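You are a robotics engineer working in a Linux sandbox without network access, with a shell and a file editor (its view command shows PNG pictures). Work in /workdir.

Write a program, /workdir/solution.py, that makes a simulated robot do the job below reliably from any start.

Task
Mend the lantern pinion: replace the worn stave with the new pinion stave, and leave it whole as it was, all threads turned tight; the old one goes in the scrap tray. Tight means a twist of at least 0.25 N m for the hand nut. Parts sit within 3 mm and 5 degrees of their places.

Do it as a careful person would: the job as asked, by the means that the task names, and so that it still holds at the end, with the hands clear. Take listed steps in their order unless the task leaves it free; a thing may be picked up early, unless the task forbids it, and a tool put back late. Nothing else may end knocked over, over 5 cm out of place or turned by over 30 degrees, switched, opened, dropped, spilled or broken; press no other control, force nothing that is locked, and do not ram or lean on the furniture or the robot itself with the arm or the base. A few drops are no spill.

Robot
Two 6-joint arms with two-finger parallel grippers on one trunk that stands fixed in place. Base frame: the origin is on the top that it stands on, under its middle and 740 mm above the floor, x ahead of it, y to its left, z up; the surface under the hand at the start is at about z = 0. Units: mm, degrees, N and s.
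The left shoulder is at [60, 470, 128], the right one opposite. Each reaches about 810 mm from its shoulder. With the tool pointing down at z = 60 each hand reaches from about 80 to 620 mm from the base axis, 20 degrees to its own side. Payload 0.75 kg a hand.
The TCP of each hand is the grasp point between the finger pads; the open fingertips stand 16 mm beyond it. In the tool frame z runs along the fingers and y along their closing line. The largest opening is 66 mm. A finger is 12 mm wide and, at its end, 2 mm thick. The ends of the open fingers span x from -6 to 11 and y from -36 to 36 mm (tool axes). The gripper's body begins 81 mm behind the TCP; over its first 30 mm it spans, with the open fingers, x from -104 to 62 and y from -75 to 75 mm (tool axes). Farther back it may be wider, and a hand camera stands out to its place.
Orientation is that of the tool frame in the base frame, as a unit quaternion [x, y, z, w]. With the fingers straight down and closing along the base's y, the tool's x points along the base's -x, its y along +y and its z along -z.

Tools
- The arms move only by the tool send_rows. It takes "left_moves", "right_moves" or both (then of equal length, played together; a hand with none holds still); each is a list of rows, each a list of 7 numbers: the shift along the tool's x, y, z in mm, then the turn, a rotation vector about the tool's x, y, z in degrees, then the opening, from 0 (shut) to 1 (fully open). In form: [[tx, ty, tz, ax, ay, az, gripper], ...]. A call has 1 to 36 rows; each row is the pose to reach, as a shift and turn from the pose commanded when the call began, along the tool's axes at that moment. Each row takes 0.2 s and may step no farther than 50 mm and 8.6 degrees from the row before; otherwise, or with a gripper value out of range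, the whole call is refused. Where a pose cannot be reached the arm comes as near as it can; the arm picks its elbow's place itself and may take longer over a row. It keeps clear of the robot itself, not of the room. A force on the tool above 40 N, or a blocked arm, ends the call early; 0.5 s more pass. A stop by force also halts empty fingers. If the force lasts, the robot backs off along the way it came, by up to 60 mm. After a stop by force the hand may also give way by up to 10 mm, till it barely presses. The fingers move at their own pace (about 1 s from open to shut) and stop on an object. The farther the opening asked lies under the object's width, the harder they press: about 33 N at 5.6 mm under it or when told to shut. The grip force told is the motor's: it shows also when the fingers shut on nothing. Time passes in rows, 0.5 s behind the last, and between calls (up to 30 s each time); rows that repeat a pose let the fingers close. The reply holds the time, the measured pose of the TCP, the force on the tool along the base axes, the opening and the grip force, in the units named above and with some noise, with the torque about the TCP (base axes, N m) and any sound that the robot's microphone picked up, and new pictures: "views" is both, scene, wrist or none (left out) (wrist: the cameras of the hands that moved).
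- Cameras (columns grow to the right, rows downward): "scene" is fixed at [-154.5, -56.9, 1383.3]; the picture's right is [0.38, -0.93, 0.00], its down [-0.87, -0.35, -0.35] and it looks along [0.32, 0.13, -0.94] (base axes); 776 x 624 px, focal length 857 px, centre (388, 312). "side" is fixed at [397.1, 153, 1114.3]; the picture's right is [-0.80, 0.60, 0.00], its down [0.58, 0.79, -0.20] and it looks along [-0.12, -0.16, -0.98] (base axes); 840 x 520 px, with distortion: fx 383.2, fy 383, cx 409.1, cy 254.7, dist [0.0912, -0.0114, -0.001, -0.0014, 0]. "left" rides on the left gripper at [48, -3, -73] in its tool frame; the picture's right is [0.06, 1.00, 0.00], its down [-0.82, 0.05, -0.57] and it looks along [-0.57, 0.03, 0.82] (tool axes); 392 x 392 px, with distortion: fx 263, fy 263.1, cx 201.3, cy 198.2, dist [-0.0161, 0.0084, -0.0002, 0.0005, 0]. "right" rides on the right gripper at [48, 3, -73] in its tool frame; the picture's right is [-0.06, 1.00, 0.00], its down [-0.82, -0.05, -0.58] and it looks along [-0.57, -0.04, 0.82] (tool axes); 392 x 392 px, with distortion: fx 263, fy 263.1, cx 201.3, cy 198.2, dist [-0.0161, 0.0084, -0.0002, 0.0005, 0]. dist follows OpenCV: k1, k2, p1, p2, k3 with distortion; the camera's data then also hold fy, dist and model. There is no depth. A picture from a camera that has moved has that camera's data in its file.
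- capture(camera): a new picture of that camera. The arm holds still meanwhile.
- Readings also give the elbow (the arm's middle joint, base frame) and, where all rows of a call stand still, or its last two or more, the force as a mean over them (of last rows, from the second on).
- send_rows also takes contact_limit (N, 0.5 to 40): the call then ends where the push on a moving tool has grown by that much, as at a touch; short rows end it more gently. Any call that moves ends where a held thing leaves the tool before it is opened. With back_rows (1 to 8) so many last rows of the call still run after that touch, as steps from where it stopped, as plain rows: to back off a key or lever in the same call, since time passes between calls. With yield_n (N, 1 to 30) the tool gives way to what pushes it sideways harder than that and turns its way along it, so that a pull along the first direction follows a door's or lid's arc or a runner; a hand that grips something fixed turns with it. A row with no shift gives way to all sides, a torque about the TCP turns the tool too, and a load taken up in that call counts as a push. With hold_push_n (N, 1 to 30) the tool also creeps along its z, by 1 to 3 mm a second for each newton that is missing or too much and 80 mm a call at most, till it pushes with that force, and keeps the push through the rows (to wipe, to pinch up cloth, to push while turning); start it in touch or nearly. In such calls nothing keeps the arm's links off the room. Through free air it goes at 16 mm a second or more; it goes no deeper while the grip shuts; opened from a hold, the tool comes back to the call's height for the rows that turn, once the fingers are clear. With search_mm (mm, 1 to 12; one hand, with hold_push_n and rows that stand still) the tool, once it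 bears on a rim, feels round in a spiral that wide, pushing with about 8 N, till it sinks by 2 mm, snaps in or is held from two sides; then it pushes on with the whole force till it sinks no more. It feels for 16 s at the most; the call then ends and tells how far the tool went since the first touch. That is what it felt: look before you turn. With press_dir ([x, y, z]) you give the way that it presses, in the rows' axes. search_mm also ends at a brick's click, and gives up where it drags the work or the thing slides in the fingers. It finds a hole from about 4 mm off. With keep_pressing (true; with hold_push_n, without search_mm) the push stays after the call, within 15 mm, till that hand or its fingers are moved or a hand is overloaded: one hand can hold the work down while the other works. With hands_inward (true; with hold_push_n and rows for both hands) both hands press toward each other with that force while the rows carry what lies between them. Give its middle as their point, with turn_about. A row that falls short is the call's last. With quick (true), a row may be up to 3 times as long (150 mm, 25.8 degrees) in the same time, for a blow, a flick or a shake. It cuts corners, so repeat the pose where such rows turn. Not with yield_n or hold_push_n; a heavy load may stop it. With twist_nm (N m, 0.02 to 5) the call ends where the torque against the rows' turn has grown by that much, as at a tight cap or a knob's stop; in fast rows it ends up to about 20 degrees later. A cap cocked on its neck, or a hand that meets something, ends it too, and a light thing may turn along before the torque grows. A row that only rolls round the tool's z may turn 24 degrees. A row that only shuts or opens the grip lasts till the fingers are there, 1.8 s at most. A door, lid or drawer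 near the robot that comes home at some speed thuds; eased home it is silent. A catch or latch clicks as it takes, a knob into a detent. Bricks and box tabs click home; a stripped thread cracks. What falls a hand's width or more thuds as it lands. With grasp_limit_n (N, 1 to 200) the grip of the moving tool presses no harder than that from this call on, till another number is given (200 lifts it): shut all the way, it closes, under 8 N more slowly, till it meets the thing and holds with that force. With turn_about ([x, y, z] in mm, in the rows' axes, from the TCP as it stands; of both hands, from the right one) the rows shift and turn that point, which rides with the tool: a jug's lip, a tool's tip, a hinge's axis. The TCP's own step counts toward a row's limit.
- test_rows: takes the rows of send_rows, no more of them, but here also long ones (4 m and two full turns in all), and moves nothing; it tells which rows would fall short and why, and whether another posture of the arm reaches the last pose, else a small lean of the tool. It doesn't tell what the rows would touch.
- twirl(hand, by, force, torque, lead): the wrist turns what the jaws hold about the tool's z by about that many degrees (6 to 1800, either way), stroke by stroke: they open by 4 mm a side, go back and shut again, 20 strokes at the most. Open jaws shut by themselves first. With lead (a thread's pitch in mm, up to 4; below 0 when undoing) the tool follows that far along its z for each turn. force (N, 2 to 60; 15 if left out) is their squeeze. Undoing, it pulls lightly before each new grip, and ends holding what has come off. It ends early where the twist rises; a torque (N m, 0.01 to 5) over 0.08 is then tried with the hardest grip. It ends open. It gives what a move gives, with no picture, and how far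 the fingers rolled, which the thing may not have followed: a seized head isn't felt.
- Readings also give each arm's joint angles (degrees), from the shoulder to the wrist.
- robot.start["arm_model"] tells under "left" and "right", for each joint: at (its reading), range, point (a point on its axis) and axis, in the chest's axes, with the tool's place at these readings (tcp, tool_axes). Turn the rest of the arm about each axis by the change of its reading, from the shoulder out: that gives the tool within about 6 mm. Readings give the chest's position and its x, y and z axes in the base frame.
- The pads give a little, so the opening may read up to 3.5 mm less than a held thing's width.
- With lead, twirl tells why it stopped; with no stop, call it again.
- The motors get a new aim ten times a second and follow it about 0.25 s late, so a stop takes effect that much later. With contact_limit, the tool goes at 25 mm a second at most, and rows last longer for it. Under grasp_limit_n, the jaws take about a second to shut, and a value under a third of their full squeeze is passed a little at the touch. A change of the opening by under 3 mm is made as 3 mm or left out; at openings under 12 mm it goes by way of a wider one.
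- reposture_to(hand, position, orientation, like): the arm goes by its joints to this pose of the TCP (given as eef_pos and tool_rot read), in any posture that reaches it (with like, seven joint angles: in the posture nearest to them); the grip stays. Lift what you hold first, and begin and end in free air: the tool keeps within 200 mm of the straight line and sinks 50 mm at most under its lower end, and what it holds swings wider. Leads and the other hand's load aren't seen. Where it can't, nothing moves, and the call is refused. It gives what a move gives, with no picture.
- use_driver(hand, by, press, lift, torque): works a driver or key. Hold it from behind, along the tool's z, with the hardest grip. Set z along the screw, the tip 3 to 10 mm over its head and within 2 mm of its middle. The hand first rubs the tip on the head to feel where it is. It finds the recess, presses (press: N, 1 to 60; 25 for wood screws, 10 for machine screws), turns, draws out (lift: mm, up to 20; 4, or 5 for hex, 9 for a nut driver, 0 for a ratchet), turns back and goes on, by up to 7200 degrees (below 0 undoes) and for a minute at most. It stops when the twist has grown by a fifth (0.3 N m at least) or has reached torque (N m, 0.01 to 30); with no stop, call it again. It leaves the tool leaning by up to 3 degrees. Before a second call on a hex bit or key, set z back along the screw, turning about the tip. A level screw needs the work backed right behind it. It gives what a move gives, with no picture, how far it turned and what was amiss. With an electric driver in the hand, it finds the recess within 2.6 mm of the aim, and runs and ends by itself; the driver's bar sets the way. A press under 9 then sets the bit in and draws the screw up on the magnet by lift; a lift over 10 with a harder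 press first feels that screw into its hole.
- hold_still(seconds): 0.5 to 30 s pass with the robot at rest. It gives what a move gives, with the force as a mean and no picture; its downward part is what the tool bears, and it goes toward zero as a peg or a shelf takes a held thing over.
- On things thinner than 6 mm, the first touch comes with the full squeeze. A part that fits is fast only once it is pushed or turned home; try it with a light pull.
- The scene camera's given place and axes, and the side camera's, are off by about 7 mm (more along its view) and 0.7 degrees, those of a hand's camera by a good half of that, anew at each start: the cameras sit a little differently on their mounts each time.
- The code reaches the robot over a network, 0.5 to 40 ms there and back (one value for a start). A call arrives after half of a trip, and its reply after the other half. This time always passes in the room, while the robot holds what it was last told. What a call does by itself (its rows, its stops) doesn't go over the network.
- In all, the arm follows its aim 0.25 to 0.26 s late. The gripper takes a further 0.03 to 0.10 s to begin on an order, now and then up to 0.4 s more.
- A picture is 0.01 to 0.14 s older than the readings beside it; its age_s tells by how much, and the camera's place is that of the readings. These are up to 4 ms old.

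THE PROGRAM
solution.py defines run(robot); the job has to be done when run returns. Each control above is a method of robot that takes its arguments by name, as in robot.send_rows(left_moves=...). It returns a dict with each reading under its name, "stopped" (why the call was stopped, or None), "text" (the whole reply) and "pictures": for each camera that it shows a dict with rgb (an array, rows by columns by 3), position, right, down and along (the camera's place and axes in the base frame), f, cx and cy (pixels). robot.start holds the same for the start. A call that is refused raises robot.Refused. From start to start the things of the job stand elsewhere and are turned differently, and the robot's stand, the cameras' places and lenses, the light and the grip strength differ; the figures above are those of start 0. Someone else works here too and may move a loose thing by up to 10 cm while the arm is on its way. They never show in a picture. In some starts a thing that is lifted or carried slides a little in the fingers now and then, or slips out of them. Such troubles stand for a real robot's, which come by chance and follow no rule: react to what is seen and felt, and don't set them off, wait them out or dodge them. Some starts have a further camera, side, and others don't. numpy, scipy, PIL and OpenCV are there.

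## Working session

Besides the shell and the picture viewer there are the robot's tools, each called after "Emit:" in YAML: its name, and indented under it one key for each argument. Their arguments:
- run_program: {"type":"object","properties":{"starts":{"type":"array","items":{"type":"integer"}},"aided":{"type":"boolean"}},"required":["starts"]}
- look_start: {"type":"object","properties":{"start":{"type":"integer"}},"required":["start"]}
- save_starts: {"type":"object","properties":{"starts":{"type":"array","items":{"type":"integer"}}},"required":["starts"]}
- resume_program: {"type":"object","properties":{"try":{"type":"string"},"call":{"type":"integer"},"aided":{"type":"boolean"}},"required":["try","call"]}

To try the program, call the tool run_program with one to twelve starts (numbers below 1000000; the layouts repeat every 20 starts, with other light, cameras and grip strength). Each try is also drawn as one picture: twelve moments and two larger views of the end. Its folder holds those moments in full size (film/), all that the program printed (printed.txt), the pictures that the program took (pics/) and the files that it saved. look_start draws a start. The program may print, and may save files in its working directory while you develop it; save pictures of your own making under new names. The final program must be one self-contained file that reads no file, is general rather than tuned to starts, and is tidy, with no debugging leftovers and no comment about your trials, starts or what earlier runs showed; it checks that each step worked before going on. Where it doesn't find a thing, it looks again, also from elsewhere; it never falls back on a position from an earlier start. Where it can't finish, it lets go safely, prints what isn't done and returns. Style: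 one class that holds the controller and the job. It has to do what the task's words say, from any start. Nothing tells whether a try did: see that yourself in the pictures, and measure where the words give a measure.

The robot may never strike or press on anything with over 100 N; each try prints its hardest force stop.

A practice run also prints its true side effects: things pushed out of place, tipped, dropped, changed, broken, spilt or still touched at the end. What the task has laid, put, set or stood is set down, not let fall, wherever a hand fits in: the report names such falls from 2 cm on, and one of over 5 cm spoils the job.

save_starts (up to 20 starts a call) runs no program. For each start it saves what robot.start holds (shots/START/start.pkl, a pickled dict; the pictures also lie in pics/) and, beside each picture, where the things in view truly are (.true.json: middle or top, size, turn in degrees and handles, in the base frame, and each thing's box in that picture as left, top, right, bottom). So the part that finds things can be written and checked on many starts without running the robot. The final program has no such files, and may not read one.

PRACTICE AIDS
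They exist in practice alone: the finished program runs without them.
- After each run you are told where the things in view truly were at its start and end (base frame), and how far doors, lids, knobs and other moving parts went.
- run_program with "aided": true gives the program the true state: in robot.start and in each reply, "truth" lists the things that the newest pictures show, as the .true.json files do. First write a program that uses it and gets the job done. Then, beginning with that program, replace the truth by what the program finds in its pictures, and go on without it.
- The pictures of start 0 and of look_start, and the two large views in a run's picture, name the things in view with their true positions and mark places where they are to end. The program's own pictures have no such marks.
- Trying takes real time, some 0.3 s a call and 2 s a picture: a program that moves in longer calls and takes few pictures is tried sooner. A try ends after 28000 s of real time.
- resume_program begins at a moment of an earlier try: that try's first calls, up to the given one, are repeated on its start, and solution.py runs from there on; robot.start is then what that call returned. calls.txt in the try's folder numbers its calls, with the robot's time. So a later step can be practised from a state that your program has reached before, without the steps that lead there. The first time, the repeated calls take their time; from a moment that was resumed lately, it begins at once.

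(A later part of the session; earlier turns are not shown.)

```bash
cd /workdir && cat src/a_geo.py src/c_parts.py src/d_arm.py
```

```text
from types import SimpleNamespace as Record

import cv2
import numpy as np
from scipy.sparse.csgraph import dijkstra
from scipy.spatial.transform import Rotation

cv2.setNumThreads(1)

UP = np.array([0.0, 0.0, 1.0])
NONE = np.zeros(3)
Trouble = RuntimeError


# ---------------------------------------------------------------- poses (4 x 4, mm)

def unit(v):
    v = np.asarray(v, float)
    return v / (np.linalg.norm(v, axis=-1, keepdims=True) + 1e-12)


def skew(v):
    return np.array([[0, -v[2], v[1]], [v[2], 0, -v[0]], [-v[1], v[0], 0.0]])


def turn(rotvec):
    return cv2.Rodrigues(np.asarray(rotvec, float))[0]


def rotvec(R):
    return Rotation.from_matrix(R).as_rotvec()


def pose(p=NONE, R=None):
    T = np.eye(4)
    T[:3, 3] = p
    if R is not None:
        T[:3, :3] = R
    return T


def upright(x, y, z, yaw=0.0):
    return pose([x, y, z], turn(UP * yaw))


def inv(T):
    return pose(-T[:3, :3].T @ T[:3, 3], T[:3, :3].T)


def apply(T, points):
    return np.asarray(points, float) @ T[:3, :3].T + T[:3, 3]


def step(d):
    """The pose for a shift and a rotation vector."""
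    return pose(d[:3], turn(d[3:]))


def gap(A, B):
    """Shift and rotation vector that lead from A to B, in A's axes."""
    D = inv(A) @ B
    return np.r_[D[:3, 3], rotvec(D[:3, :3])]


def adjoint(T):
    R = T[:3, :3]
    return np.block([[R, skew(T[:3, 3]) @ R], [np.zeros((3, 3)), R]])


def yaw_of(T):
    return np.arctan2(T[1, 0], T[0, 0])


def tilt_of(T):
    """Degrees between a pose's z and the vertical."""
    return np.degrees(np.arccos(min(1.0, abs(T[2, 2]))))


def wrap(angle, period=2 * np.pi):
    return (angle + period / 2) % period - period / 2


def spread(mm, degrees):
    """Standard deviations of a pose as a 6 x 6 factor; each argument is one number or three."""
    return np.diag(np.r_[np.ones(3) * mm, np.radians(np.ones(3) * degrees)])
# ---------------------------------------------------------------- the things (each about its own foot)

BOARD_TOP = 12.0
SHAFT_TOP = 206.0
TENON_TOP = 147.0
THREAD_TOP = 187.0
PITCH = 1.75
TRAY_FLOOR = 4.0
SOCKETS = 41.0 * spokes(6) + UP * 61.0
HOLDER_HOLES = np.array([[10.0, -205.1, BOARD_TOP], [10.0, -255.1, BOARD_TOP]]
                        + [[100.0, -280.4 + 50.1 * k, BOARD_TOP] for k in range(-2, 3)])


def lobes(low, high, tag=0):
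    """The edges of the hand nut's six lobes."""
    out = spokes(60)
    wave = np.cos(6 * np.arctan2(out[:, 1], out[:, 0]))
    points = out * (17.9 + 1.7 * wave + 0.3 * wave ** 2)[:, None]
    along = unit(np.roll(points, -1, 0) - np.roll(points, 1, 0))
    wall = np.cross(along, UP)
    rows = [corner(points + UP * low, along, -UP, wall, ANY, tag), corner(points + UP * high, along, wall, UP, ANY, tag + 3)]
    for tip in spokes(6, 0):
        for sense in (1, -1):
            past = 0.7 * sense * np.cross(UP, tip)
            ends = 16 * tip + np.outer([low + 1, high - 1][::sense], UP)
            rows.append(line(*ends, 3, ANY, radius=3.9, front=tip - past, back=tip + past, tag=tag + 6))
    return np.vstack(rows)


def stave_shape(waist, key):
    heights = np.linspace(17, 69, 12)
    radii = np.interp(np.abs(heights - 43), [0, 19], [waist, 8.45])
    return shape(
        [*[sides(z - 2, z + 2, r, 1, key) for z, r in zip(heights, radii)], sides(3, 12, 6, 3, key), sides(74, 83, 6, 3, key),
         foot(UP * 13, 8.45, 14, key), ring(UP * 73, 8.45, 14, key), ring(UP * 86, 4, 10, key, side=-1),
         foot(UP * 86, 4, 10, key, face=-UP), foot(NONE, 4, 10, key)],
        [cylinder(2, 84, min(waist, 6)), cylinder(13, 73, waist), cylinder(13, 25, 8.5), cylinder(61, 73, 8.5)])


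STAND = shape(
    [block(0, 0, 75, 85, BOARD_TOP, 47.9, 6, WARM, radius=4.3, tag=1),
     *[ring([58.05 * a, 68.05 * b, 49.1], 5.6, 12, DARK, tag=4) for a in (-1, 1) for b in (-1, 1)],
     ring(UP * 72.5, 57.6, 64, LIGHT, side=1, tag=5), foot(UP * 61, 57.8, 64, DARK, tag=7),
     *[ring([x, y, 74], 6.15, 14, DARK, tag=6) for x, y, _ in SOCKETS],
     sides(80, 160, 8, 10, ANY, tag=51), sides(170, 203, 5.7, 8, ANY, tag=52)],
    [box(0, 0, BOARD_TOP, 47, 74.5, 84.5), cylinder(46, 60, 48), cylinder(60, 74, 57.5), cylinder(74, 165, 8),
     cylinder(165, SHAFT_TOP, 6)])
BOARD = shape(
    [block(10, -230.1, 16.9, 42.1, BOARD_TOP, 23.7, 8, WARM, crease=LIGHT, feet=False, tag=20),
     block(100, -280.4, 17.1, 117.2, BOARD_TOP, 23.7, 10, WARM, crease=LIGHT, feet=False, tag=24),
     *[ring([x, y, 23.7], 6.2, 10, DARK, tag=27) for x, y, _ in HOLDER_HOLES],
     block(54.3, 0, 174, 468, 0, BOARD_TOP, 20, -WARM, feet=False, tag=28)],
    [box(10, -230.1, BOARD_TOP, 23.7, 16.9, 42.1), box(100, -280.4, BOARD_TOP, 23.7, 17.1, 117.2)])
DISC = shape(
    [ring(UP * 15.3, 57.8, 80, LIGHT, side=1, tag=8), ring(UP * 16, 57.9, 80, WARM, side=-1, tag=9),
     foot(UP * 1.2, 57.8, 48, DARK, tag=10), foot(UP * 14.6, 57.8, 48, DARK, face=-UP, tag=19),
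     ring(UP * 1.2, 57.8, 48, LIGHT, side=1, face=-UP, tag=53),
     *[ring([x, y, 16], 6.15, 14, DARK, tag=11) for x, y, _ in SOCKETS],
     *[ring([x, y, 0], 6.15, 10, DARK, face=-UP, tag=42) for x, y, _ in SOCKETS],
     foot(UP * 16.1, 18.85, 32, DARK, tag=12), sides(18, 32, 18.85, 4, DARK, tag=13),
     ring(UP * 33.9, 18.85, 32, ANY, tag=17), ring(UP * 33.9, 8.4, 20, DARK, tag=18)],
    [cylinder(0, 16, 58), cylinder(16, 34, 19)])
WASHER = shape(
    [ring(UP * 8, 22, 48, ANY, tag=30), foot(NONE, 22, 40, ANY, tag=31), ring(UP * 8, 6.5, 16, ANY, tag=32),
     ring(NONE, 22, 48, ANY, face=-UP, tag=33), foot(UP * 8, 22, 40, ANY, face=-UP, tag=34), sides(1, 7, 22, 3, ANY, tag=35)],
    [cylinder(0, 8, 22)])
NUT = shape(
    [lobes(4.7, 17.7, tag=100), lathe([(0, 0), (12, 0), (20, 4.7)], 24, ANY, tag=110), sides(1, 4, 12, 2, ANY, tag=113),
     ring(UP * 17.6, 6.3, 16, ANY, tag=114), ring(NONE, 6.3, 16, DARK, face=-UP, tag=115)],
    [cylinder(0, 4.5, 12), cylinder(4.5, 18, 16.5)])
CAP = shape(
    [lathe([(0, 0), (11, 0), (11, 16), (7, 20), (0, 20)], 24, RED, tag=120), sides(1, 15, 11, 6, RED, tag=130),
     ring(NONE, 6.6, 16, DARK, face=-UP, tag=131)],
    [cylinder(0, 16, 11), cylinder(16, 20, 7)])
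STAVE, WORN_STAVE = stave_shape(8.45, ANY), stave_shape(5.0, DARK)
TRAY = shape(
    [*[line([a * 53.5, b * 66, 32], [a * 53.5, 0, 32], 10, ANY, tag=60) for a in (-1, 1) for b in (-1, 1)],
     *[line([a * 46, b * 73.5, 32], [0, b * 73.5, 32], 7, ANY, tag=60) for a in (-1, 1) for b in (-1, 1)],
     block(0, 0, 50.5, 70.5, 0, 5, 10, ANY, crease=ANY, feet=False, tag=61)],
    [*[box(a * 53.5, 0, 0, 31, 1.5, 75) for a in (-1, 1)], *[box(0, b * 73.5, 0, 31, 55, 1.5) for b in (-1, 1)],
     box(0, 0, 0, TRAY_FLOOR, 55, 75)])
# What the hands keep clear of besides: the table, the robot's mast, and whatever stands behind the board.
TABLE = [box(0, 0, -50, 4, 2000, 2000), cylinder(0, 95, 58), box(-90, 0, 0, 900, 118, 30)]
BEYOND = shape([], [box(492, 0, 0, 330, 200, 600)])


def fingers(width):
    """The fingers' edges as the hand's camera sees them, in the tool's frame."""
    rows = []
    for side in (1, -1):
        for a, b, n in (([-1.4, 0, 16], [7.4, 0, 16], 6), ([-18.4, 4.6, -30], [-2.3, 0.1, 14.6], 24),
                        ([8.3, 2.5, 14.6], [15.4, 17.6, -20], 20)):
            a, b = (np.array([a, b]) + [0, width / 2, 0]) * [1, side, 1]
            rows.append(line(b, a, n, DARK) if side > 0 else line(a, b, n, DARK))
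    return shape(rows)


def hand_points(width):
    """Points all over the gripper at this opening, in the tool's frame."""
    points = []
    for back in (0, 4, 8, 13, 18, 24, 30, 38, 46, 54, 62, 70, 78, 86):
        xs = np.linspace(-2 - 0.37 * back, 8 + 0.24 * back, 3 + back // 12)
        ys = width / 2 + np.linspace(0.05 * back, 2.5 + 0.44 * back, 2 + back // 20)
        points += [[x, side * y, 16 - back] for x in xs for y in ys for side in (1, -1)]
    for low, high in (([-104, -75, -111], [62, 75, -81]), ([36, -24, -110], [84, 24, -62]), ([-45, -45, -230], [45, 45, -111])):
        grid = np.stack(np.meshgrid(*[np.linspace(a, b, 2 + (b - a) // 14) for a, b in zip(low, high)]), -1).reshape(-1, 3)
        points += list(grid[((grid == low) | (grid == high)).any(1)])
    return np.array(points, float)


def hand_shape(width):
    """The gripper as solids, in the tool's frame."""
    solids = [box(-21, 0, -111, -81, 83, 75), box(60, 0, -110, -62, 24, 24), box(0, 0, -230, -111, 45, 45)]
    for near, far in ((0, 8), (8, 18), (18, 32), (32, 52), (52, 75), (75, 97)):
        solids += [box(3 - 0.065 * far, side * (width / 2 + 1.25 + 0.22 * far), 16 - far, 16 - near, 5 + 0.305 * far, 1.25 + 0.22 * far)
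                   for side in (1, -1)]
    return shape([], solids)


# For each kind of part: its shape and height; the heights of its foot in the pinion and where it first
# meets the pinion; the height over its foot at which it is gripped, its width in the fingers and how wide
# they open for it; after how many degrees it looks the same (0 if round); and the hand's turns against it
# at which the grip is square.
KINDS = {
    "cap": Record(shape=CAP, height=20, seat=196, mouth=SHAFT_TOP, grip=11, width=20.5, opening=44, period=0,
                  squares=np.arange(22.5, 360, 45)),
    "nut": Record(shape=NUT, height=18, seat=176, mouth=SHAFT_TOP, grip=11, width=34, opening=56, period=60,
                  squares=np.arange(0, 360, 60)),
    "washer": Record(shape=WASHER, height=8, seat=168, mouth=SHAFT_TOP, grip=8.5, width=40, opening=64, period=0,
                     squares=np.arange(22.5, 360, 45)),
    "disc": Record(shape=DISC, height=34, seat=134, mouth=SHAFT_TOP, grip=26, width=34.6, opening=58, period=60,
                   squares=np.arange(22.5, 360, 45)),
    "stave": Record(shape=STAVE, height=86, seat=61, mouth=74, grip=66, width=16, opening=29, period=0,
                    squares=np.arange(0, 360, 10)),
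    "tray": Record(shape=TRAY, height=32, period=180),
}


STACK = ("cap", "nut", "washer", "disc")
PINION = joined([STAND, *[placed(KINDS[kind].shape, pose(UP * KINDS[kind].seat), kind != "nut") for kind in STACK],
                 *[placed(STAVE, pose(socket)) for socket in SOCKETS]])
# What of the pinion looks the same however it is turned.
ROUND = shape([ring(UP * 149.5, 57.8, 40, LIGHT, side=1), ring(UP * 150, 57.9, 40, WARM, side=-1), foot(UP * 135, 57.8, 32, DARK),
               ring(UP * 176, 22, 20, ANY), placed(CAP, pose(UP * KINDS["cap"].seat)).edges[::2]])


def find_pinion(pic, doubt):
    """Where the whole pinion stands on its board, by a picture whose camera is off by the doubt (a factor
    in its own axes): the pose and its level variance, or None."""
    whole = joined([PINION, BOARD])
    places = poses_of(np.arange(120, 640, 5), around(540, 5), 0, 0, 0, 0)
    places = places[shows(pic, project(pic, apply(inv(pic.eye), places[:, :3, 3] + UP * 150)), 10)]
    if not len(places):
        return None
    places = peaks(scores(pic, ROUND, places, 2.0), places, 6, 25.0)
    poses = products(places, poses_of(around(4, 4), around(4, 4), 0, 0, 0, np.arange(0, 360, 4)))
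    best = None
    for T in peaks(scores(pic, whole, poses, 2.5, 200), poses, 8, 5.0):
        loose = np.c_[spread(50, 10)[:, [0, 1, 5]], adjoint(inv(T) @ pic.eye) @ doubt]
        found = fit([pic], whole, T, loose, reaches=(7, 5, 3, 2))
        if best is None or merit(found) > merit(best):
            best, place = found, T @ step(loose[:, :3] @ found.moved[:3])
            variance = 2500 * np.trace(np.linalg.inv(loose.T @ found.info @ loose + np.eye(9))[:2, :2])
    pic.about = best  # DEV
    return (place, variance) if best.good > 150 and best.share > 0.45 else None


def new_part(name, kind, T, mounted=False, landmark=False):
    return Record(name=name, kind=kind, T=T, mounted=mounted, landmark=landmark, in_hand=None, last=None,
                  warm=kind not in ("washer", "tray"), **vars(KINDS[kind]))


def rests(part):
    """For each way in which a part can lie on a level surface, its poses about a point in all turns that differ."""
    flat = poses_of(0, 0, 0, 0, 0, np.arange(0, part.period or 1, 6 if part.period > 90 else 12))
    on_side = pose([-part.height / 2, 0, girth(part.shape)], turn([0, np.pi / 2, 0]))
    if part.kind == "stave":
        return [poses_of(0, 0, 0, 0, 0, np.arange(0, 180, 6)) @ on_side]
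    if part.kind in ("cap", "nut"):
        return [flat, flat @ overturned(part), poses_of(0, 0, 0, 0, 0, np.arange(0, 360, 15)) @ on_side]
    return [flat]


def overturned(part):
    return pose(UP * part.height, turn([np.pi, 0, 0]))


def extent(part, T):
    """The heights of the lowest and the highest point of a part at T."""
    heights = apply(T, skin(part.shape))[:, 2]
    return heights.min(), heights.max()


def middle_of(part, T):
    return apply(T, UP * part.height / 2)
# ---------------------------------------------------------------- an arm's geometry

JOINTS = [0, 1, 3, 4, 5, 6]
FULL_OPENING = 66.0
PAD = np.array([3.0, 0.0, 10.0])
# What is unknown of an arm: joint offsets, joint sag, place of its foot, seat of its camera.
ARM_DOUBT = np.r_[np.radians([2, 1.2, 1.2, 3.5, 3.5, 3.5] + [0.5] * 6), 15, 15, 3, [4.5] * 3, np.radians([0.4] * 3)]
ARM_REST = np.r_[0.4, 0.4, 0.5, np.radians([0.1] * 3)]
SIGHT_FLOOR = np.r_[0.15, 0.15, 0.2, np.radians([0.08] * 3)]


def reading(reply, hand):
    return pose(reply[hand + "_eef_pos"], Rotation.from_quat(reply[hand + "_tool_rot"]).as_matrix())


def new_arm(start, hand):
    told = start["arm_model"][hand]
    chest = pose(start["chest position"], Rotation.from_matrix(np.array(start["chest axes"]).T).as_matrix())
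    mount = inv(reading(start, hand)) @ picture(start["pictures"][hand]).eye
    return Record(hand=hand, at=np.radians(told["at"])[JOINTS], range=np.radians(told["range"])[JOINTS],
                  points=apply(chest, np.array(told["point"])[JOINTS]),
                  axes=unit(np.array(told["axis"])[JOINTS]) @ chest[:3, :3].T,
                  tool=chest @ pose(told["tcp"], Rotation.from_matrix(np.array(told["tool_axes"]).T).as_matrix()),
                  mount=mount, errors=np.zeros(len(ARM_DOUBT)), errors_cov=np.diag(ARM_DOUBT ** 2),
                  sights=[], finger_sights=[], weights=np.zeros((0, 6)), held=None,
                  command=reading(start, hand), opening=FULL_OPENING)


def chain(arm, q):
    """The tool's pose at joint angles q, and the joints' points and axes."""
    T, points, axes = np.eye(4), np.zeros((6, 3)), np.zeros((6, 3))
    for j in range(6):
        points[j], axes[j] = apply(T, arm.points[j]), T[:3, :3] @ arm.axes[j]
        R = turn(arm.axes[j] * (q[j] - arm.at[j]))
        T = T @ pose(arm.points[j] - R @ arm.points[j], R)
    return T @ arm.tool, points, axes


def jacobian(T, points, axes):
    """Shift and turn of the tool, in its own axes, for a turn of each joint."""
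    return np.vstack([(np.cross(axes, T[:3, 3] - points) @ T[:3, :3]).T, (axes @ T[:3, :3]).T])


def model(arm, q):
    """The tool's pose at the read angles q with the errors known so far, and how it changes with them."""
    T, points, axes = chain(arm, q)
    ends = np.vstack([points, T[:3, 3]])
    weight = np.array([axes[j] @ np.cross(UP, ends[j + 1:].mean(0) - points[j]) for j in range(6)]) / 300
    T, points, axes = chain(arm, q + arm.errors[:6] + arm.errors[6:12] * weight)
    J = jacobian(T, points, axes)
    T[:3, 3] += arm.errors[12:15]
    return T, np.c_[J, J * weight, np.vstack([T[:3, :3].T, np.zeros((3, 3))]), np.zeros((6, 6))]


def camera_seat(arm):
    return arm.mount @ step(arm.errors[15:])


def likeness(arm, q, when=-1):
    """How near the posture q, at the time of the sight number when, is to each sight: 0 to 1."""
    apart = (np.array([sight.q for sight in arm.sights]).reshape(-1, 6) - q) / np.radians([20, 20, 35, 25, 35, 70])
    d = np.sqrt(3) * np.linalg.norm(apart, axis=1)
    order = np.arange(len(d))
    return (1 + d) * np.exp(-d) * (0.6 + 0.4 * 0.6 ** np.abs(order - order[when:][:1]))


def true_pose(arm, q):
    return model(arm, q)[0] @ step(likeness(arm, q) @ arm.weights)


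def camera_doubt(arm, q):
    """A 6 x 6 factor of what is unknown of the camera's pose at q, in the tool's axes."""
    J = model(arm, q)[1]
    J[:, 15:] = adjoint(camera_seat(arm))
    return np.linalg.cholesky(J @ arm.errors_cov @ J.T + np.diag((1.5 * ARM_REST) ** 2))


def calibrate(arm):
    """Finds the arm's errors from all sights; what is left over is kept for postures near each sight."""
    n = len(arm.sights)
    near = np.array([likeness(arm, sight.q, k) for k, sight in enumerate(arm.sights)]).reshape(n, n)
    for _ in range(3 if n < 4 else 1):
        seat = camera_seat(arm)
        across = adjoint(seat)
        info, pull = np.diag(ARM_DOUBT ** -2.0), -arm.errors / ARM_DOUBT ** 2
        for sight in arm.finger_sights:
            sure = np.linalg.inv(sight.cov)
            info[15:, 15:] += across.T @ sure @ across
            pull[15:] += across.T @ sure @ gap(np.eye(4), sight.eye @ inv(seat))
        J, miss = np.zeros((6 * n, len(ARM_DOUBT))), np.zeros(6 * n)
        noise = np.kron(near, np.diag(ARM_REST ** 2))
        for k, sight in enumerate(arm.sights):
            rows = slice(6 * k, 6 * k + 6)
            T, J[rows] = model(arm, sight.q)
            J[rows, 15:], miss[rows] = across, gap(T, sight.eye @ inv(seat))
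            noise[rows, rows] += sight.cov
        solved = np.linalg.solve(noise, np.c_[J, miss]) if n else np.zeros((0, len(ARM_DOUBT) + 1))
        arm.errors_cov = np.linalg.inv(info + J.T @ solved[:, :-1])
        change = arm.errors_cov @ (pull + J.T @ solved[:, -1])
        arm.errors = arm.errors + change
        arm.weights = (solved[:, -1] - solved[:, :-1] @ change).reshape(n, 6) * ARM_REST ** 2


def sight_of(found, T, tool, eye, q):
    """What a fit of a shape that truly stands at T tells of the camera's pose; tool and eye are as they
    were taken to be."""
    into = adjoint(inv(found.T) @ tool)
    loose = np.diag(np.r_[[20.0] * 3, np.radians([8.0] * 3)] ** -2)
    cov = np.linalg.inv(into.T @ found.info @ into + loose)
    rest = tool @ step(-cov @ into.T @ found.pull) @ inv(tool)
    return Record(q=q, eye=T @ inv(found.T) @ rest @ eye, cov=2 * cov + np.diag(SIGHT_FLOOR ** 2))


def angles_for(arm, goal, q, truly=True):
    """Joint angles near q that bring the tool to goal (truly, or as read), or None if there are none."""
    q = np.array(q)
    weigh = np.r_[1, 1, 1, 200, 200, 200]
    for _ in range(40):
        if truly:
            T, J = model(arm, q)
            T, J = T @ step(likeness(arm, q) @ arm.weights), J[:, :6]
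        else:
            T, points, axes = chain(arm, q)
            J = jacobian(T, points, axes)
        miss, J = gap(T, goal) * weigh, J * weigh[:, None]
        if np.abs(miss).max() < 0.02:
            return q
        change = np.linalg.solve(J.T @ J + 25 * np.eye(6), J.T @ miss)
        q = np.clip(q + change * min(1, 0.5 / np.abs(change).max()), *arm.range.T)
    return None


def read_angles(arm, reply):
    """The joint angles of a reply, sharpened by its pose of the tool."""
    q = np.radians(reply[arm.hand + "_joint angles"])[JOINTS]
    T, points, axes = chain(arm, q)
    weigh = np.r_[[1 / 0.1] * 3, [1 / 0.001] * 3]
    J = jacobian(T, points, axes) * weigh[:, None]
    return q + np.linalg.solve(J.T @ J + np.eye(6) / np.radians(0.06) ** 2, J.T @ (gap(T, reading(reply, arm.hand)) * weigh))


def blind_fingers(pic, tool, width):
    """Marks what the fingers hide of a hand's picture."""
    view = inv(pic.eye) @ tool
    finger = [[-2.4, -0.6, 16.8], [8.8, -0.6, 16.8], [8.8, 2.6, 16.8], [21, 29, -43], [21, 5, -43], [-31, 7, -62], [-31, 40, -62]]
    slide = [[20, 14, -27], [20, 70, -27], [26, 70, -40], [26, 14, -40], [-31, 70, -62], [-31, 14, -62]]
    for side in (1, -1):
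        for corners in (finger, slide):
            pixels = project(pic, apply(view, (np.array(corners) + [0, width / 2, 0]) * [1, side, 1]))
            cv2.fillConvexPoly(pic.blind, cv2.convexHull(np.round(pixels).astype(np.int32)), 1)


def tool_at(point, yaw, lean=0.0):
    """The tool with the middle of its pads at a point, its camera looking toward yaw, its tip leaning that way."""
    return pose(point, turn(UP * yaw) @ turn([0, np.pi - lean, 0])) @ pose(-PAD)


def heading(arm, point):
    return np.arctan2(point[1] - arm.points[0, 1], point[0] - arm.points[0, 0])


def raised(T, by):
    return pose(UP * by) @ T


def posture(arm, goal):
    """The plain posture, elbow up, for a true pose of the tool, or None if it is out of reach."""
    T, points, axes = chain(arm, np.zeros(6))
    upper, fore = points[2] - points[1], np.linalg.norm(points[4] - points[2])
    wrist = apply(goal, -UP * np.linalg.norm(T[:3, 3] - points[4])) - points[1]
    a, slant = np.linalg.norm(upper), np.arctan2(upper[0], upper[2])
    cosine = (wrist @ wrist - a * a - fore * fore) / (2 * a * fore)
    if cosine > 1.05:
        return None
    bend = np.arccos(np.clip(cosine, -0.99, 0.99))
    reach = np.arctan2(np.hypot(*wrist[:2]), wrist[2]) - np.arctan2(fore * np.sin(bend), a + fore * np.cos(bend))
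    q = np.r_[np.arctan2(wrist[1], wrist[0]) * np.sign(axes[0, 2]), reach - slant, bend + slant, 0, 0, 0]
    rest = chain(arm, q)[0][:3, :3].T @ goal[:3, :3]
    q[3:] = np.arctan2(rest[1, 2], rest[0, 2]), np.arccos(np.clip(rest[2, 2], -1, 1)), np.arctan2(rest[2, 1], -rest[2, 0])
    q[[3, 5]] *= np.sign(axes[[3, 5], 2])
    return angles_for(arm, goal, np.clip(q, *arm.range.T))


def ease(arm, goal):
    """How many degrees the joints keep from their limits at a pose, the elbow from being straight."""
    q = posture(arm, goal)
    if q is None:
        return -1.0
    return np.degrees(min((q - arm.range[:, 0]).min(), (arm.range[:, 1] - q).min(), q[2] - np.radians(14), q[4] - np.radians(15)))


def perch(arm, yaw):
    """A high pose near the arm's own foot."""
    return tool_at(arm.points[0] * [1, 1, 0] + [290 * np.cos(yaw), 290 * np.sin(yaw), 320], yaw, np.radians(10))


def facing(tool):
    """The yaw that tool_at was given."""
    return np.arctan2(-tool[0, 1], tool[1, 1])


def lean_of(tool):
    return np.degrees(np.arctan2(-tool[2, 0], -tool[2, 2]))
```

```bash
cd /workdir && cat src/b_vis.py
```

```text
# ---------------------------------------------------------------- shapes

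# How the colour changes across an edge, from outside to inside.
DARK = np.array([-0.6, -0.4, 0.0])
LIGHT = -DARK
WARM = np.array([1.0, -0.6, -0.4])
RED = np.array([1.0, -1.0, 0.0])
ANY = NONE


def edge(points, tangents, key, radius=0.0, front=NONE, back=NONE, tag=0):
    """Rows of edge points: place, tangent (the inside lies to its left), radius of rounding, colour
    key, a face that must be turned to the camera, one that must be turned away, and a tag."""
    rows = np.zeros((len(points), 17))
    rows[:, 0:3], rows[:, 3:6], rows[:, 6] = points, unit(tangents), radius
    rows[:, 7:10], rows[:, 10:13], rows[:, 13:16], rows[:, 16] = key, front, back, tag
    return rows


def line(a, b, n, key, **more):
    a, b = np.asarray(a, float), np.asarray(b, float)
    return edge(a + np.outer((np.arange(n) + 0.5) / n, b - a), b - a, key, **more)


def spokes(n, start=0.5):
    a = (np.arange(n) + start) * 2 * np.pi / n
    return np.c_[np.cos(a), np.sin(a), np.zeros(n)]


def ring(centre, r, n, key, side=0, face=UP, **more):
    """A level circle; side 1 keeps the half whose wall is seen and -1 the other half."""
    out = spokes(n)
    return edge(np.asarray(centre) + r * out, np.cross(face, out), key, front=face, back=-side * out, **more)


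def foot(centre, r, n, key, face=UP, **more):
    """The far end of a round wall, where the wall is seen."""
    out = spokes(n)
    return edge(np.asarray(centre) + r * out, np.cross(face, out), key, front=out, back=-face, **more)


def sides(z0, z1, r, n, key, **more):
    """The outline of an upright cylinder."""
    return np.vstack([line(UP * z0, UP * z1, n, key, radius=r, **more), line(UP * z1, UP * z0, n, key, radius=r, **more)])


def corner(points, along, lower, upper, key, tag=0):
    """The edge between two faces with these normals: an outline where only one is seen, else a crease."""
    return np.vstack([edge(points, along, key, front=upper, back=lower, tag=tag), edge(points, -along, key, front=lower, back=upper, tag=tag + 1),
                      edge(points, along, ANY, front=upper, back=-lower, tag=tag + 2)])


def lathe(profile, n, key, tag=0):
    """The circular edges at the inner points of a profile, which lists radius and height from the foot up."""
    out, profile = spokes(n), np.array(profile, float)
    normals = [out * rise - UP * spread for spread, rise in unit(np.diff(profile, axis=0))]
    return np.vstack([corner(r * out + UP * z, np.cross(UP, out), normals[k], normals[k + 1], key, tag + 3 * k)
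                      for k, (r, z) in enumerate(profile[1:-1])])


def block(x, y, hx, hy, z0, z1, pitch, key, radius=0.0, crease=None, feet=True, tag=0):
    """The outline of a box with rounded edges, and the creases of its top."""
    corners = np.array([[1, -1], [1, 1], [-1, 1], [-1, -1], [1, -1]]) * [hx - radius, hy - radius] + [x, y]
    top, low, rows = UP * (z1 - radius), UP * (z0 + radius), []
    for a, b in zip(corners, corners[1:]):
        along = unit(np.r_[b - a, 0])
        out = np.cross(along, UP)
        a, b = np.r_[a, 0] + 2 * along, np.r_[b, 0] - 2 * along
        n = max(2, round(np.linalg.norm(b - a) / pitch))
        rows.append(line(a + top, b + top, n, key, radius=radius, front=UP, back=out, tag=tag))
        if feet:
            rows.append(line(a + low, b + low, n, key, radius=radius, front=out, tag=tag + 1))
        if crease is not None:
            rows.append(line(a + top, b + top, n, crease, front=UP, back=-out, tag=tag + 2))
    return np.vstack(rows)


def cylinder(z0, z1, r):
    return np.eye(4), z0, z1, r, None


def box(x, y, z0, z1, hx, hy):
    return pose([x, y, 0]), z0, z1, hx, hy


def shape(edges=(), solids=()):
    return Record(edges=np.vstack([np.zeros((0, 17)), *edges]), solids=list(solids))


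def placed(thing, T, edges=True):
    """The shape as it stands at T; without its edges it only hides other things."""
    rows = thing.edges.copy() if edges else thing.edges[:0].copy()
    rows[:, 0:3] = apply(T, rows[:, 0:3])
    for k in (3, 10, 13):
        rows[:, k:k + 3] = rows[:, k:k + 3] @ T[:3, :3].T
    return shape([rows], [(T @ solid[0], *solid[1:]) for solid in thing.solids])


def joined(things):
    return shape([thing.edges for thing in things], [solid for thing in things for solid in thing.solids])


def outline(thing, eye):
    """The edge points as they lie for a camera at eye, and which of them face it."""
    e = thing.edges
    d = e[:, 0:3] - eye
    across = d - np.sum(d * e[:, 3:6], 1, keepdims=True) * e[:, 3:6]
    s = np.minimum(e[:, 6:7] / np.linalg.norm(across, axis=1, keepdims=True), 1)
    points = e[:, 0:3] + e[:, 6:7] * (unit(np.cross(d, e[:, 3:6])) * np.sqrt(1 - s * s) - s * unit(across))
    return points, (np.sum(d * e[:, 10:13], 1) <= 0) & (np.sum(d * e[:, 13:16], 1) >= 0)


def hidden(solids, eye, points, grow):
    """Which points lie behind the solids, grown by so much, for a camera at eye."""
    behind = np.zeros(len(points), bool)
    for T, z0, z1, a, b in solids:
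        o, d = (eye - T[:3, 3]) @ T[:3, :3], (points - eye) @ T[:3, :3]
        d = np.where(np.abs(d) < 1e-9, 1e-9, d)
        ends = (np.array([z0 - grow, z1 + grow]) - o[2]) / d[:, 2:3]
        first, last = np.maximum(ends.min(1), 0), np.minimum(ends.max(1), 1)
        if b is None:
            A, B = np.sum(d[:, :2] ** 2, 1), d[:, :2] @ o[:2]
            root = np.sqrt(np.maximum(B * B - A * (o[:2] @ o[:2] - (a + grow) ** 2), 0))
            first, last = np.maximum(first, (-B - root) / A), np.minimum(last, (-B + root) / A)
        else:
            for k, half in enumerate((a + grow, b + grow)):
                ends = (np.array([-half, half]) - o[k]) / d[:, k:k + 1]
                first, last = np.maximum(first, ends.min(1)), np.minimum(last, ends.max(1))
        behind |= first < last
    return behind


def distances(solid, points):
    T, z0, z1, a, b = solid
    p = (points - T[:3, 3]) @ T[:3, :3]
    level = np.hypot(p[:, :1], p[:, 1:2]) - a if b is None else np.abs(p[:, :2]) - [a, b]
    d = np.hstack([level, np.maximum(z0 - p[:, 2:], p[:, 2:] - z1)])
    return np.linalg.norm(np.maximum(d, 0), axis=1) + np.minimum(d.max(1), 0)


def clearance(solids, points, most=40.0):
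    """The least distance of the points from the solids, up to most; below 0 if one lies inside."""
    for solid in solids:
        if distances(solid, points[::23]).min() < most + 60:
            most = min(most, distances(solid, points).min())
    return most


def girth(thing):
    return max(solid[3] for solid in thing.solids)


def skin(thing):
    """Points all over a round shape."""
    return np.vstack([apply(T, r * spokes(6 + int(r) // 2) + UP * z)
                      for T, z0, z1, r, _ in thing.solids for z in np.linspace(z0, z1, 2 + int(z1 - z0) // 12)])


# ---------------------------------------------------------------- pictures

def picture(data):
    rgb = np.asarray(data["rgb"])
    axes = np.array([data["right"], data["down"], data["along"]], float).T
    return Record(rgb=rgb, image=cv2.GaussianBlur(rgb.astype(np.float32), (0, 0), 0.7),
                  size=np.array(rgb.shape[1::-1]), f=np.array([data["f"], data.get("fy", data["f"])], float),
                  centre=np.array([data["cx"], data["cy"]], float) - 0.5,
                  dist=np.array(data.get("dist", np.zeros(5)), float),
                  eye=pose(data["position"], Rotation.from_matrix(axes).as_matrix()),
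                  blind=np.zeros(rgb.shape[:2], np.uint8), solids=[], slopes={})


def project(pic, points):
    """Pixels of points that are given in the camera's frame."""
    xy = points[..., :2] / np.maximum(points[..., 2:], 1.0)
    k1, k2, p1, p2, k3 = pic.dist
    x, y = xy[..., 0], xy[..., 1]
    r2 = np.minimum(x * x + y * y, 3.0)
    g = 1 + r2 * (k1 + r2 * (k2 + r2 * k3))
    bent = np.stack([x * g + 2 * p1 * x * y + p2 * (r2 + 2 * x * x),
                     y * g + p1 * (r2 + 2 * y * y) + 2 * p2 * x * y], -1)
    return bent * pic.f + pic.centre


def spot(pic, pixels, z):
    """Where the rays through these pixels come down to the height z."""
    K = np.array([[pic.f[0], 0, pic.centre[0]], [0, pic.f[1], pic.centre[1]], [0, 0, 1]])
    xy = cv2.undistortPoints(np.asarray(pixels, float).reshape(-1, 1, 2), K, pic.dist).reshape(-1, 2)
    rays = np.c_[xy, np.ones(len(xy))] @ pic.eye[:3, :3].T
    return pic.eye[:3, 3] + rays * (z - pic.eye[2, 3]) / np.minimum(rays[:, 2:], -1e-3)


def shows(pic, pixels, margin=3):
    at = np.round(pixels).astype(int)
    inside = ((at >= margin) & (at < pic.size - margin)).all(-1)
    at = np.clip(at, 0, pic.size - 1)
    return inside & (pic.blind[at[..., 1], at[..., 0]] == 0)


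def sample(pic, pixels):
    pixels = np.asarray(pixels, np.float32)
    out = cv2.remap(pic.image, pixels.reshape(len(pixels), -1, 2), None, cv2.INTER_LINEAR,
                    borderMode=cv2.BORDER_REPLICATE)
    return out.reshape(pixels.shape[:-1] + (3,))


def lay(pic, thing, T, others=(), clip=True):
    """The edge points in sight of a shape at T: their numbers, places in the shape, pixels and outward
    normals. others are solids, in the same frame as T, that may stand in the way."""
    view = inv(pic.eye) @ T
    eye = inv(view)[:3, 3]
    points, ok = outline(thing, eye)
    ahead = apply(view, points)
    pixels = project(pic, ahead)
    ok &= ahead[:, 2] > 15
    if clip:
        ok &= shows(pic, pixels)
    index = np.flatnonzero(ok)
    index = index[~hidden(thing.solids, eye, points[index], -0.8)]
    index = index[~hidden([*others, *pic.solids], pic.eye[:3, 3], apply(T, points[index]), -0.4)]
    along = unit(project(pic, ahead[index] + 0.1 * thing.edges[index, 3:6] @ view[:3, :3].T) - pixels[index])
    return index, points[index], pixels[index], np.c_[-along[:, 1], along[:, 0]]


def crossings(pic, pixels, normals, keys, reach):
    """Up to three edges along each normal: how far out they lie and how strong they are."""
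    offsets = np.arange(-reach - 1.5, reach + 1.51, 0.5)
    along = np.c_[normals[:, 1], -normals[:, 0]]
    grid = pixels[:, None] + offsets[None, :, None] * normals[:, None]
    colour = sum(sample(pic, grid + s * along[:, None]) for s in (-1, 0, 1)) / 3
    change = (colour[:, :-4] - colour[:, 4:]) / 2
    keyed = np.einsum("nkc,nc->nk", change, keys)
    slope = np.where(keys.any(1)[:, None], keyed, np.linalg.norm(change, axis=2) / 1.7)
    left, mid, right = slope[:, :-2], slope[:, 1:-1], slope[:, 2:]
    level = 0.03 * colour[:, 3:-3].max(2) + 1.0
    strength = np.where((mid > left) & (mid >= right), mid / level, 0)
    place = offsets[3:-3] + 0.25 * (left - right) / np.minimum(left - 2 * mid + right, -1e-6)
    best = np.argsort(-strength, 1)[:, :3]
    return np.take_along_axis(place, best, 1), np.take_along_axis(strength, best, 1)


def matches(pic, thing, T, others, reach):
    """A shape's edge points in a picture, each with the picture's edges near it."""
    index, points, pixels, normals = lay(pic, thing, T, others)
    if len(index) < 4:
        return None
    places, strengths = crossings(pic, pixels, normals, thing.edges[index, 7:10], reach)
    return Record(pic=pic, index=index, points=points, pixels=pixels, normals=normals, places=places,
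                  trust=np.where(strengths > 0.6, strengths / (strengths + 1.5), 0))


def misfit(match, T, width):
    """How many pixels each point lies from its likeliest edge, its weight, and how it moves with the pose."""
    view = inv(match.pic.eye) @ T
    ahead = apply(view, match.points)
    miss = match.places - np.sum((project(match.pic, ahead) - match.pixels) * match.normals, 1)[:, None]
    weight = match.trust / (1 + (miss / width) ** 2) ** 2
    pick = np.arange(len(miss)), weight.argmax(1)
    n = match.normals * match.pic.f / ahead[:, 2:]
    push = np.c_[n, -np.sum(n * ahead[:, :2], 1) / ahead[:, 2]] @ view[:3, :3]
    match.pic.last = (match.index, match.points, miss[pick], weight[pick])  # DEV
    return miss[pick], weight[pick], np.c_[push, np.cross(match.points, push)]


def fit(pics, thing, T, doubt, others=(), reaches=(5, 3, 2), start=None):
    """Moves a shape from T (or from start, near it) onto the pictures' edges, within the doubt, a 6 x k
    factor in its own axes. Tells its pose, what the edges say of that pose, and how many agree."""
    moved = np.zeros(doubt.shape[1]) if start is None else start
    here = T @ step(doubt @ moved)
    for reach in reaches:
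        found = [match for match in (matches(pic, thing, here, others, reach) for pic in pics) if match]
        if not found:
            return Record(T=T, info=np.zeros((6, 6)), pull=np.zeros(6), seen=0, good=0, share=0.0, moved=0 * moved, start=T)
        for width in (0.8 * reach, 0.5 * reach, 0.4 * reach):
            miss, weight, J = map(np.concatenate, zip(*[misfit(match, here, width) for match in found]))
            weight = weight / (0.35 * reach) ** 2
            info, pull = J.T @ (J * weight[:, None]), J.T @ (miss * weight)
            change = np.linalg.solve(doubt.T @ info @ doubt + np.eye(len(moved)), doubt.T @ pull - moved)
            moved = moved + change
            here = T @ step(doubt @ moved)
            pull = pull - info @ doubt @ change
    good = (np.abs(miss) < 1.0) & (weight > 0)
    return Record(T=here, info=info, pull=pull, seen=len(good), good=int(good.sum()), share=good.mean(), moved=moved,
                  start=T, matches=found, agree=good)


def agreement(pic, pixels, normals, keys, blur):
    """For edge points (one row for each trial), how well each lies on an edge of its kind: 0 to 1."""
    if blur not in pic.slopes:
        soft = cv2.GaussianBlur(pic.image, (0, 0), blur)
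        level = (0.03 * soft.max(2, keepdims=True) + 1.0) / (0.6 + 0.5 * blur)
        pic.slopes[blur] = np.concatenate([cv2.Sobel(soft, -1, 1, 0, ksize=1) / 2 / level,
                                           cv2.Sobel(soft, -1, 0, 1, ksize=1) / 2 / level], 2)
    at = np.clip(np.round(pixels).astype(int), 0, pic.size - 1)
    g = pic.slopes[blur][at[..., 1], at[..., 0]]
    nx, ny = normals[..., 0:1].astype(np.float32), normals[..., 1:2].astype(np.float32)
    across, along = -(g[..., :3] * nx + g[..., 3:] * ny), g[..., :3] * ny - g[..., 3:] * nx
    keyed, keys = keys.any(1), keys.astype(np.float32)
    a = np.where(keyed, np.sum(across * keys, -1), np.linalg.norm(across, axis=-1) / 1.7)
    b = np.where(keyed, np.abs(np.sum(along * keys, -1)), np.linalg.norm(along, axis=-1) / 1.7)
    a = np.maximum(a - b, 0)
    return a / (a + 1.5) * shows(pic, pixels)


def settle(pic, points, pixels, T, doubt):
    """How far along the doubt a shape has to go from T to bring these points to these pixels."""
    view, moved = inv(pic.eye) @ T, np.zeros(doubt.shape[1])
    for _ in range(3):
        here = project(pic, apply(view @ step(doubt @ moved), points))
        J = np.stack([(project(pic, apply(view @ step(doubt @ (moved + 0.01 * e)), points)) - here).ravel() * 100
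                      for e in np.eye(len(moved))], 1)
        weight = 2.0 / len(points)
        moved += np.linalg.solve(weight * J.T @ J + np.eye(len(moved)), weight * J.T @ (pixels - here).ravel() - moved)
    return moved


def search(pic, thing, T, doubt, reach, others=(), keep=4, rolls=(0,), scales=(1,)):
    """Like fit, but first tries the shape up to reach pixels away from where T puts it."""
    index, points, pixels, normals = lay(pic, thing, T, others, clip=False)
    near = (np.abs(pixels - pic.centre) < pic.centre + reach).all(1)
    chosen = np.flatnonzero(near)[::max(1, int(near.sum()) // 160)]
    if len(chosen) < 6:
        return fit([pic], thing, T, doubt, others)
    points, pixels, normals = points[chosen], pixels[chosen], normals[chosen]
    keys, middle = thing.edges[index[chosen], 7:10], pixels.mean(0)
    span = np.arange(-reach, reach + 1, 3.0)
    shifts = np.stack(np.meshgrid(span, span), -1).reshape(-1, 1, 2)
    trials = []
    for roll in rolls:
        R = turn(UP * np.radians(roll))[:2, :2]
        for scale in scales:
            moved = (pixels - middle) @ R.T * scale + middle + shifts
            score = agreement(pic, moved, normals @ R.T, keys, 1.8).sum(1)
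            grid = score.reshape(len(span), -1).astype(np.float32)
            peaks = np.flatnonzero(grid >= cv2.dilate(grid, np.ones((3, 3))))
            trials += [(score[k], moved[k]) for k in peaks[np.argsort(-score[peaks])[:keep]]]
    trials.sort(key=lambda trial: -trial[0])
    fits = [fit([pic], thing, T, doubt, others, start=settle(pic, points, goal, T, doubt)) for _, goal in trials[:keep]]
    return max(fits + [fit([pic], thing, T, doubt, others)], key=lambda found: found.good)


def scores(pic, thing, poses, blur=1.8, most=90):
    """How well the picture's edges bear out a shape at each of many poses."""
    e = thing.edges[::max(1, len(thing.edges) // most)]
    total = []
    for views in np.array_split(inv(pic.eye) @ poses, 1 + len(poses) // 1500):
        R = views[:, :3, :3].transpose(0, 2, 1).astype(np.float32)
        d, along, front, back = (e[:, k:k + 3].astype(np.float32) @ R for k in (0, 3, 10, 13))
        d += views[:, None, :3, 3]
        facing = (np.sum(d * front, 2) <= 0) & (np.sum(d * back, 2) >= 0) & (d[..., 2] > 15)
        if e[:, 6].any():
            d += e[:, 6:7] * unit(np.cross(d, along))
        pixels = project(pic, d)
        ahead = unit(project(pic, d + 0.1 * along) - pixels)
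        agree = agreement(pic, pixels, ahead[..., ::-1] * [-1, 1], e[:, 7:10], blur)
        total.append(np.sum((agree - 0.12 * shows(pic, pixels)) * facing, 1))
    return np.concatenate(total)


def peaks(score, poses, keep, apart):
    """The best of the poses, no two of them nearer to each other than apart."""
    marks, score, best = poses[:, :3, 3:] + poses[:, :3, :3] * 25, score.copy(), []
    while len(best) < keep and np.isfinite(score.max()):
        best.append(score.argmax())
        score[np.abs(marks - marks[best[-1]]).max((1, 2)) < apart] = -np.inf
    return poses[best]


def merit(found):
    return found.good - 0.5 * (found.seen - found.good)


def credit(found):
    """How far a fit to one picture is to be believed when the thing might be anywhere: 0 to 1. Edges of
    all slants have to agree, and points that crowd together count as one."""
    if not found.seen:
        return 0.0
    pixels, normals = found.matches[0].pixels, found.matches[0].normals
    weight = 1 / np.sum(np.linalg.norm(pixels - pixels[:, None], axis=2) < 2, 1)
    slant = (np.arctan2(normals[:, 1], normals[:, 0]) % np.pi * 4 / np.pi).astype(int)
    seen, good = np.bincount(slant, weight), np.bincount(slant, weight * found.agree)
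    return good.sum() / (seen.sum() + 4) * min(1.0, 0.4 + np.min((good + 1) / (seen + 1)))


def hunt(pics, thing, poses, doubt, others=(), keep=5, apart=2.0, blur=1.8, rank=merit):
    """Fits a shape from the most promising of many poses; tells the best fit."""
    score = sum(scores(pic, thing, poses, blur) for pic in pics)
    return max((fit(pics, thing, T, doubt, others) for T in peaks(score, poses, keep, apart)), key=rank)


def warmth(pic, thing, poses):
    """How much redder than blue the picture is inside a round shape, at each of many poses."""
    _, z0, z1, r, _ = max(thing.solids, key=lambda solid: solid[3] * (solid[2] - solid[1]))
    points = np.vstack([0.6 * r * spokes(5) + UP * (z0 + z1) / 2, np.outer([0.8 * z0 + 0.2 * z1, 0.2 * z0 + 0.8 * z1], UP)])
    views = inv(pic.eye) @ poses
    at = np.clip(project(pic, points @ views[:, :3, :3].transpose(0, 2, 1) + views[:, None, :3, 3]), 0, pic.size - 1).astype(int)
    colour = pic.image[at[..., 1], at[..., 0]] + 10
    return np.median(np.log(colour[..., 0] / colour[..., 2]), 1)


def poses_of(*spans):
    """Poses for all combinations of shifts along x, y, z and turns about them, in degrees."""
    rows = lattice(*spans)
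    poses = np.tile(np.eye(4), (len(rows), 1, 1))
    poses[:, :3, 3], poses[:, :3, :3] = rows[:, :3], Rotation.from_rotvec(rows[:, 3:], degrees=True).as_matrix()
    return poses


def products(A, B):
    return (A[:, None] @ B[None]).reshape(-1, 4, 4)


def lattice(*spans):
    """All combinations of the values in the spans, one in each row."""
    return np.stack(np.meshgrid(*[np.atleast_1d(np.asarray(span, float)) for span in spans]), -1).reshape(-1, len(spans))


def around(reach, pitch):
    return np.arange(-(reach // pitch), reach // pitch + 1) * pitch
```

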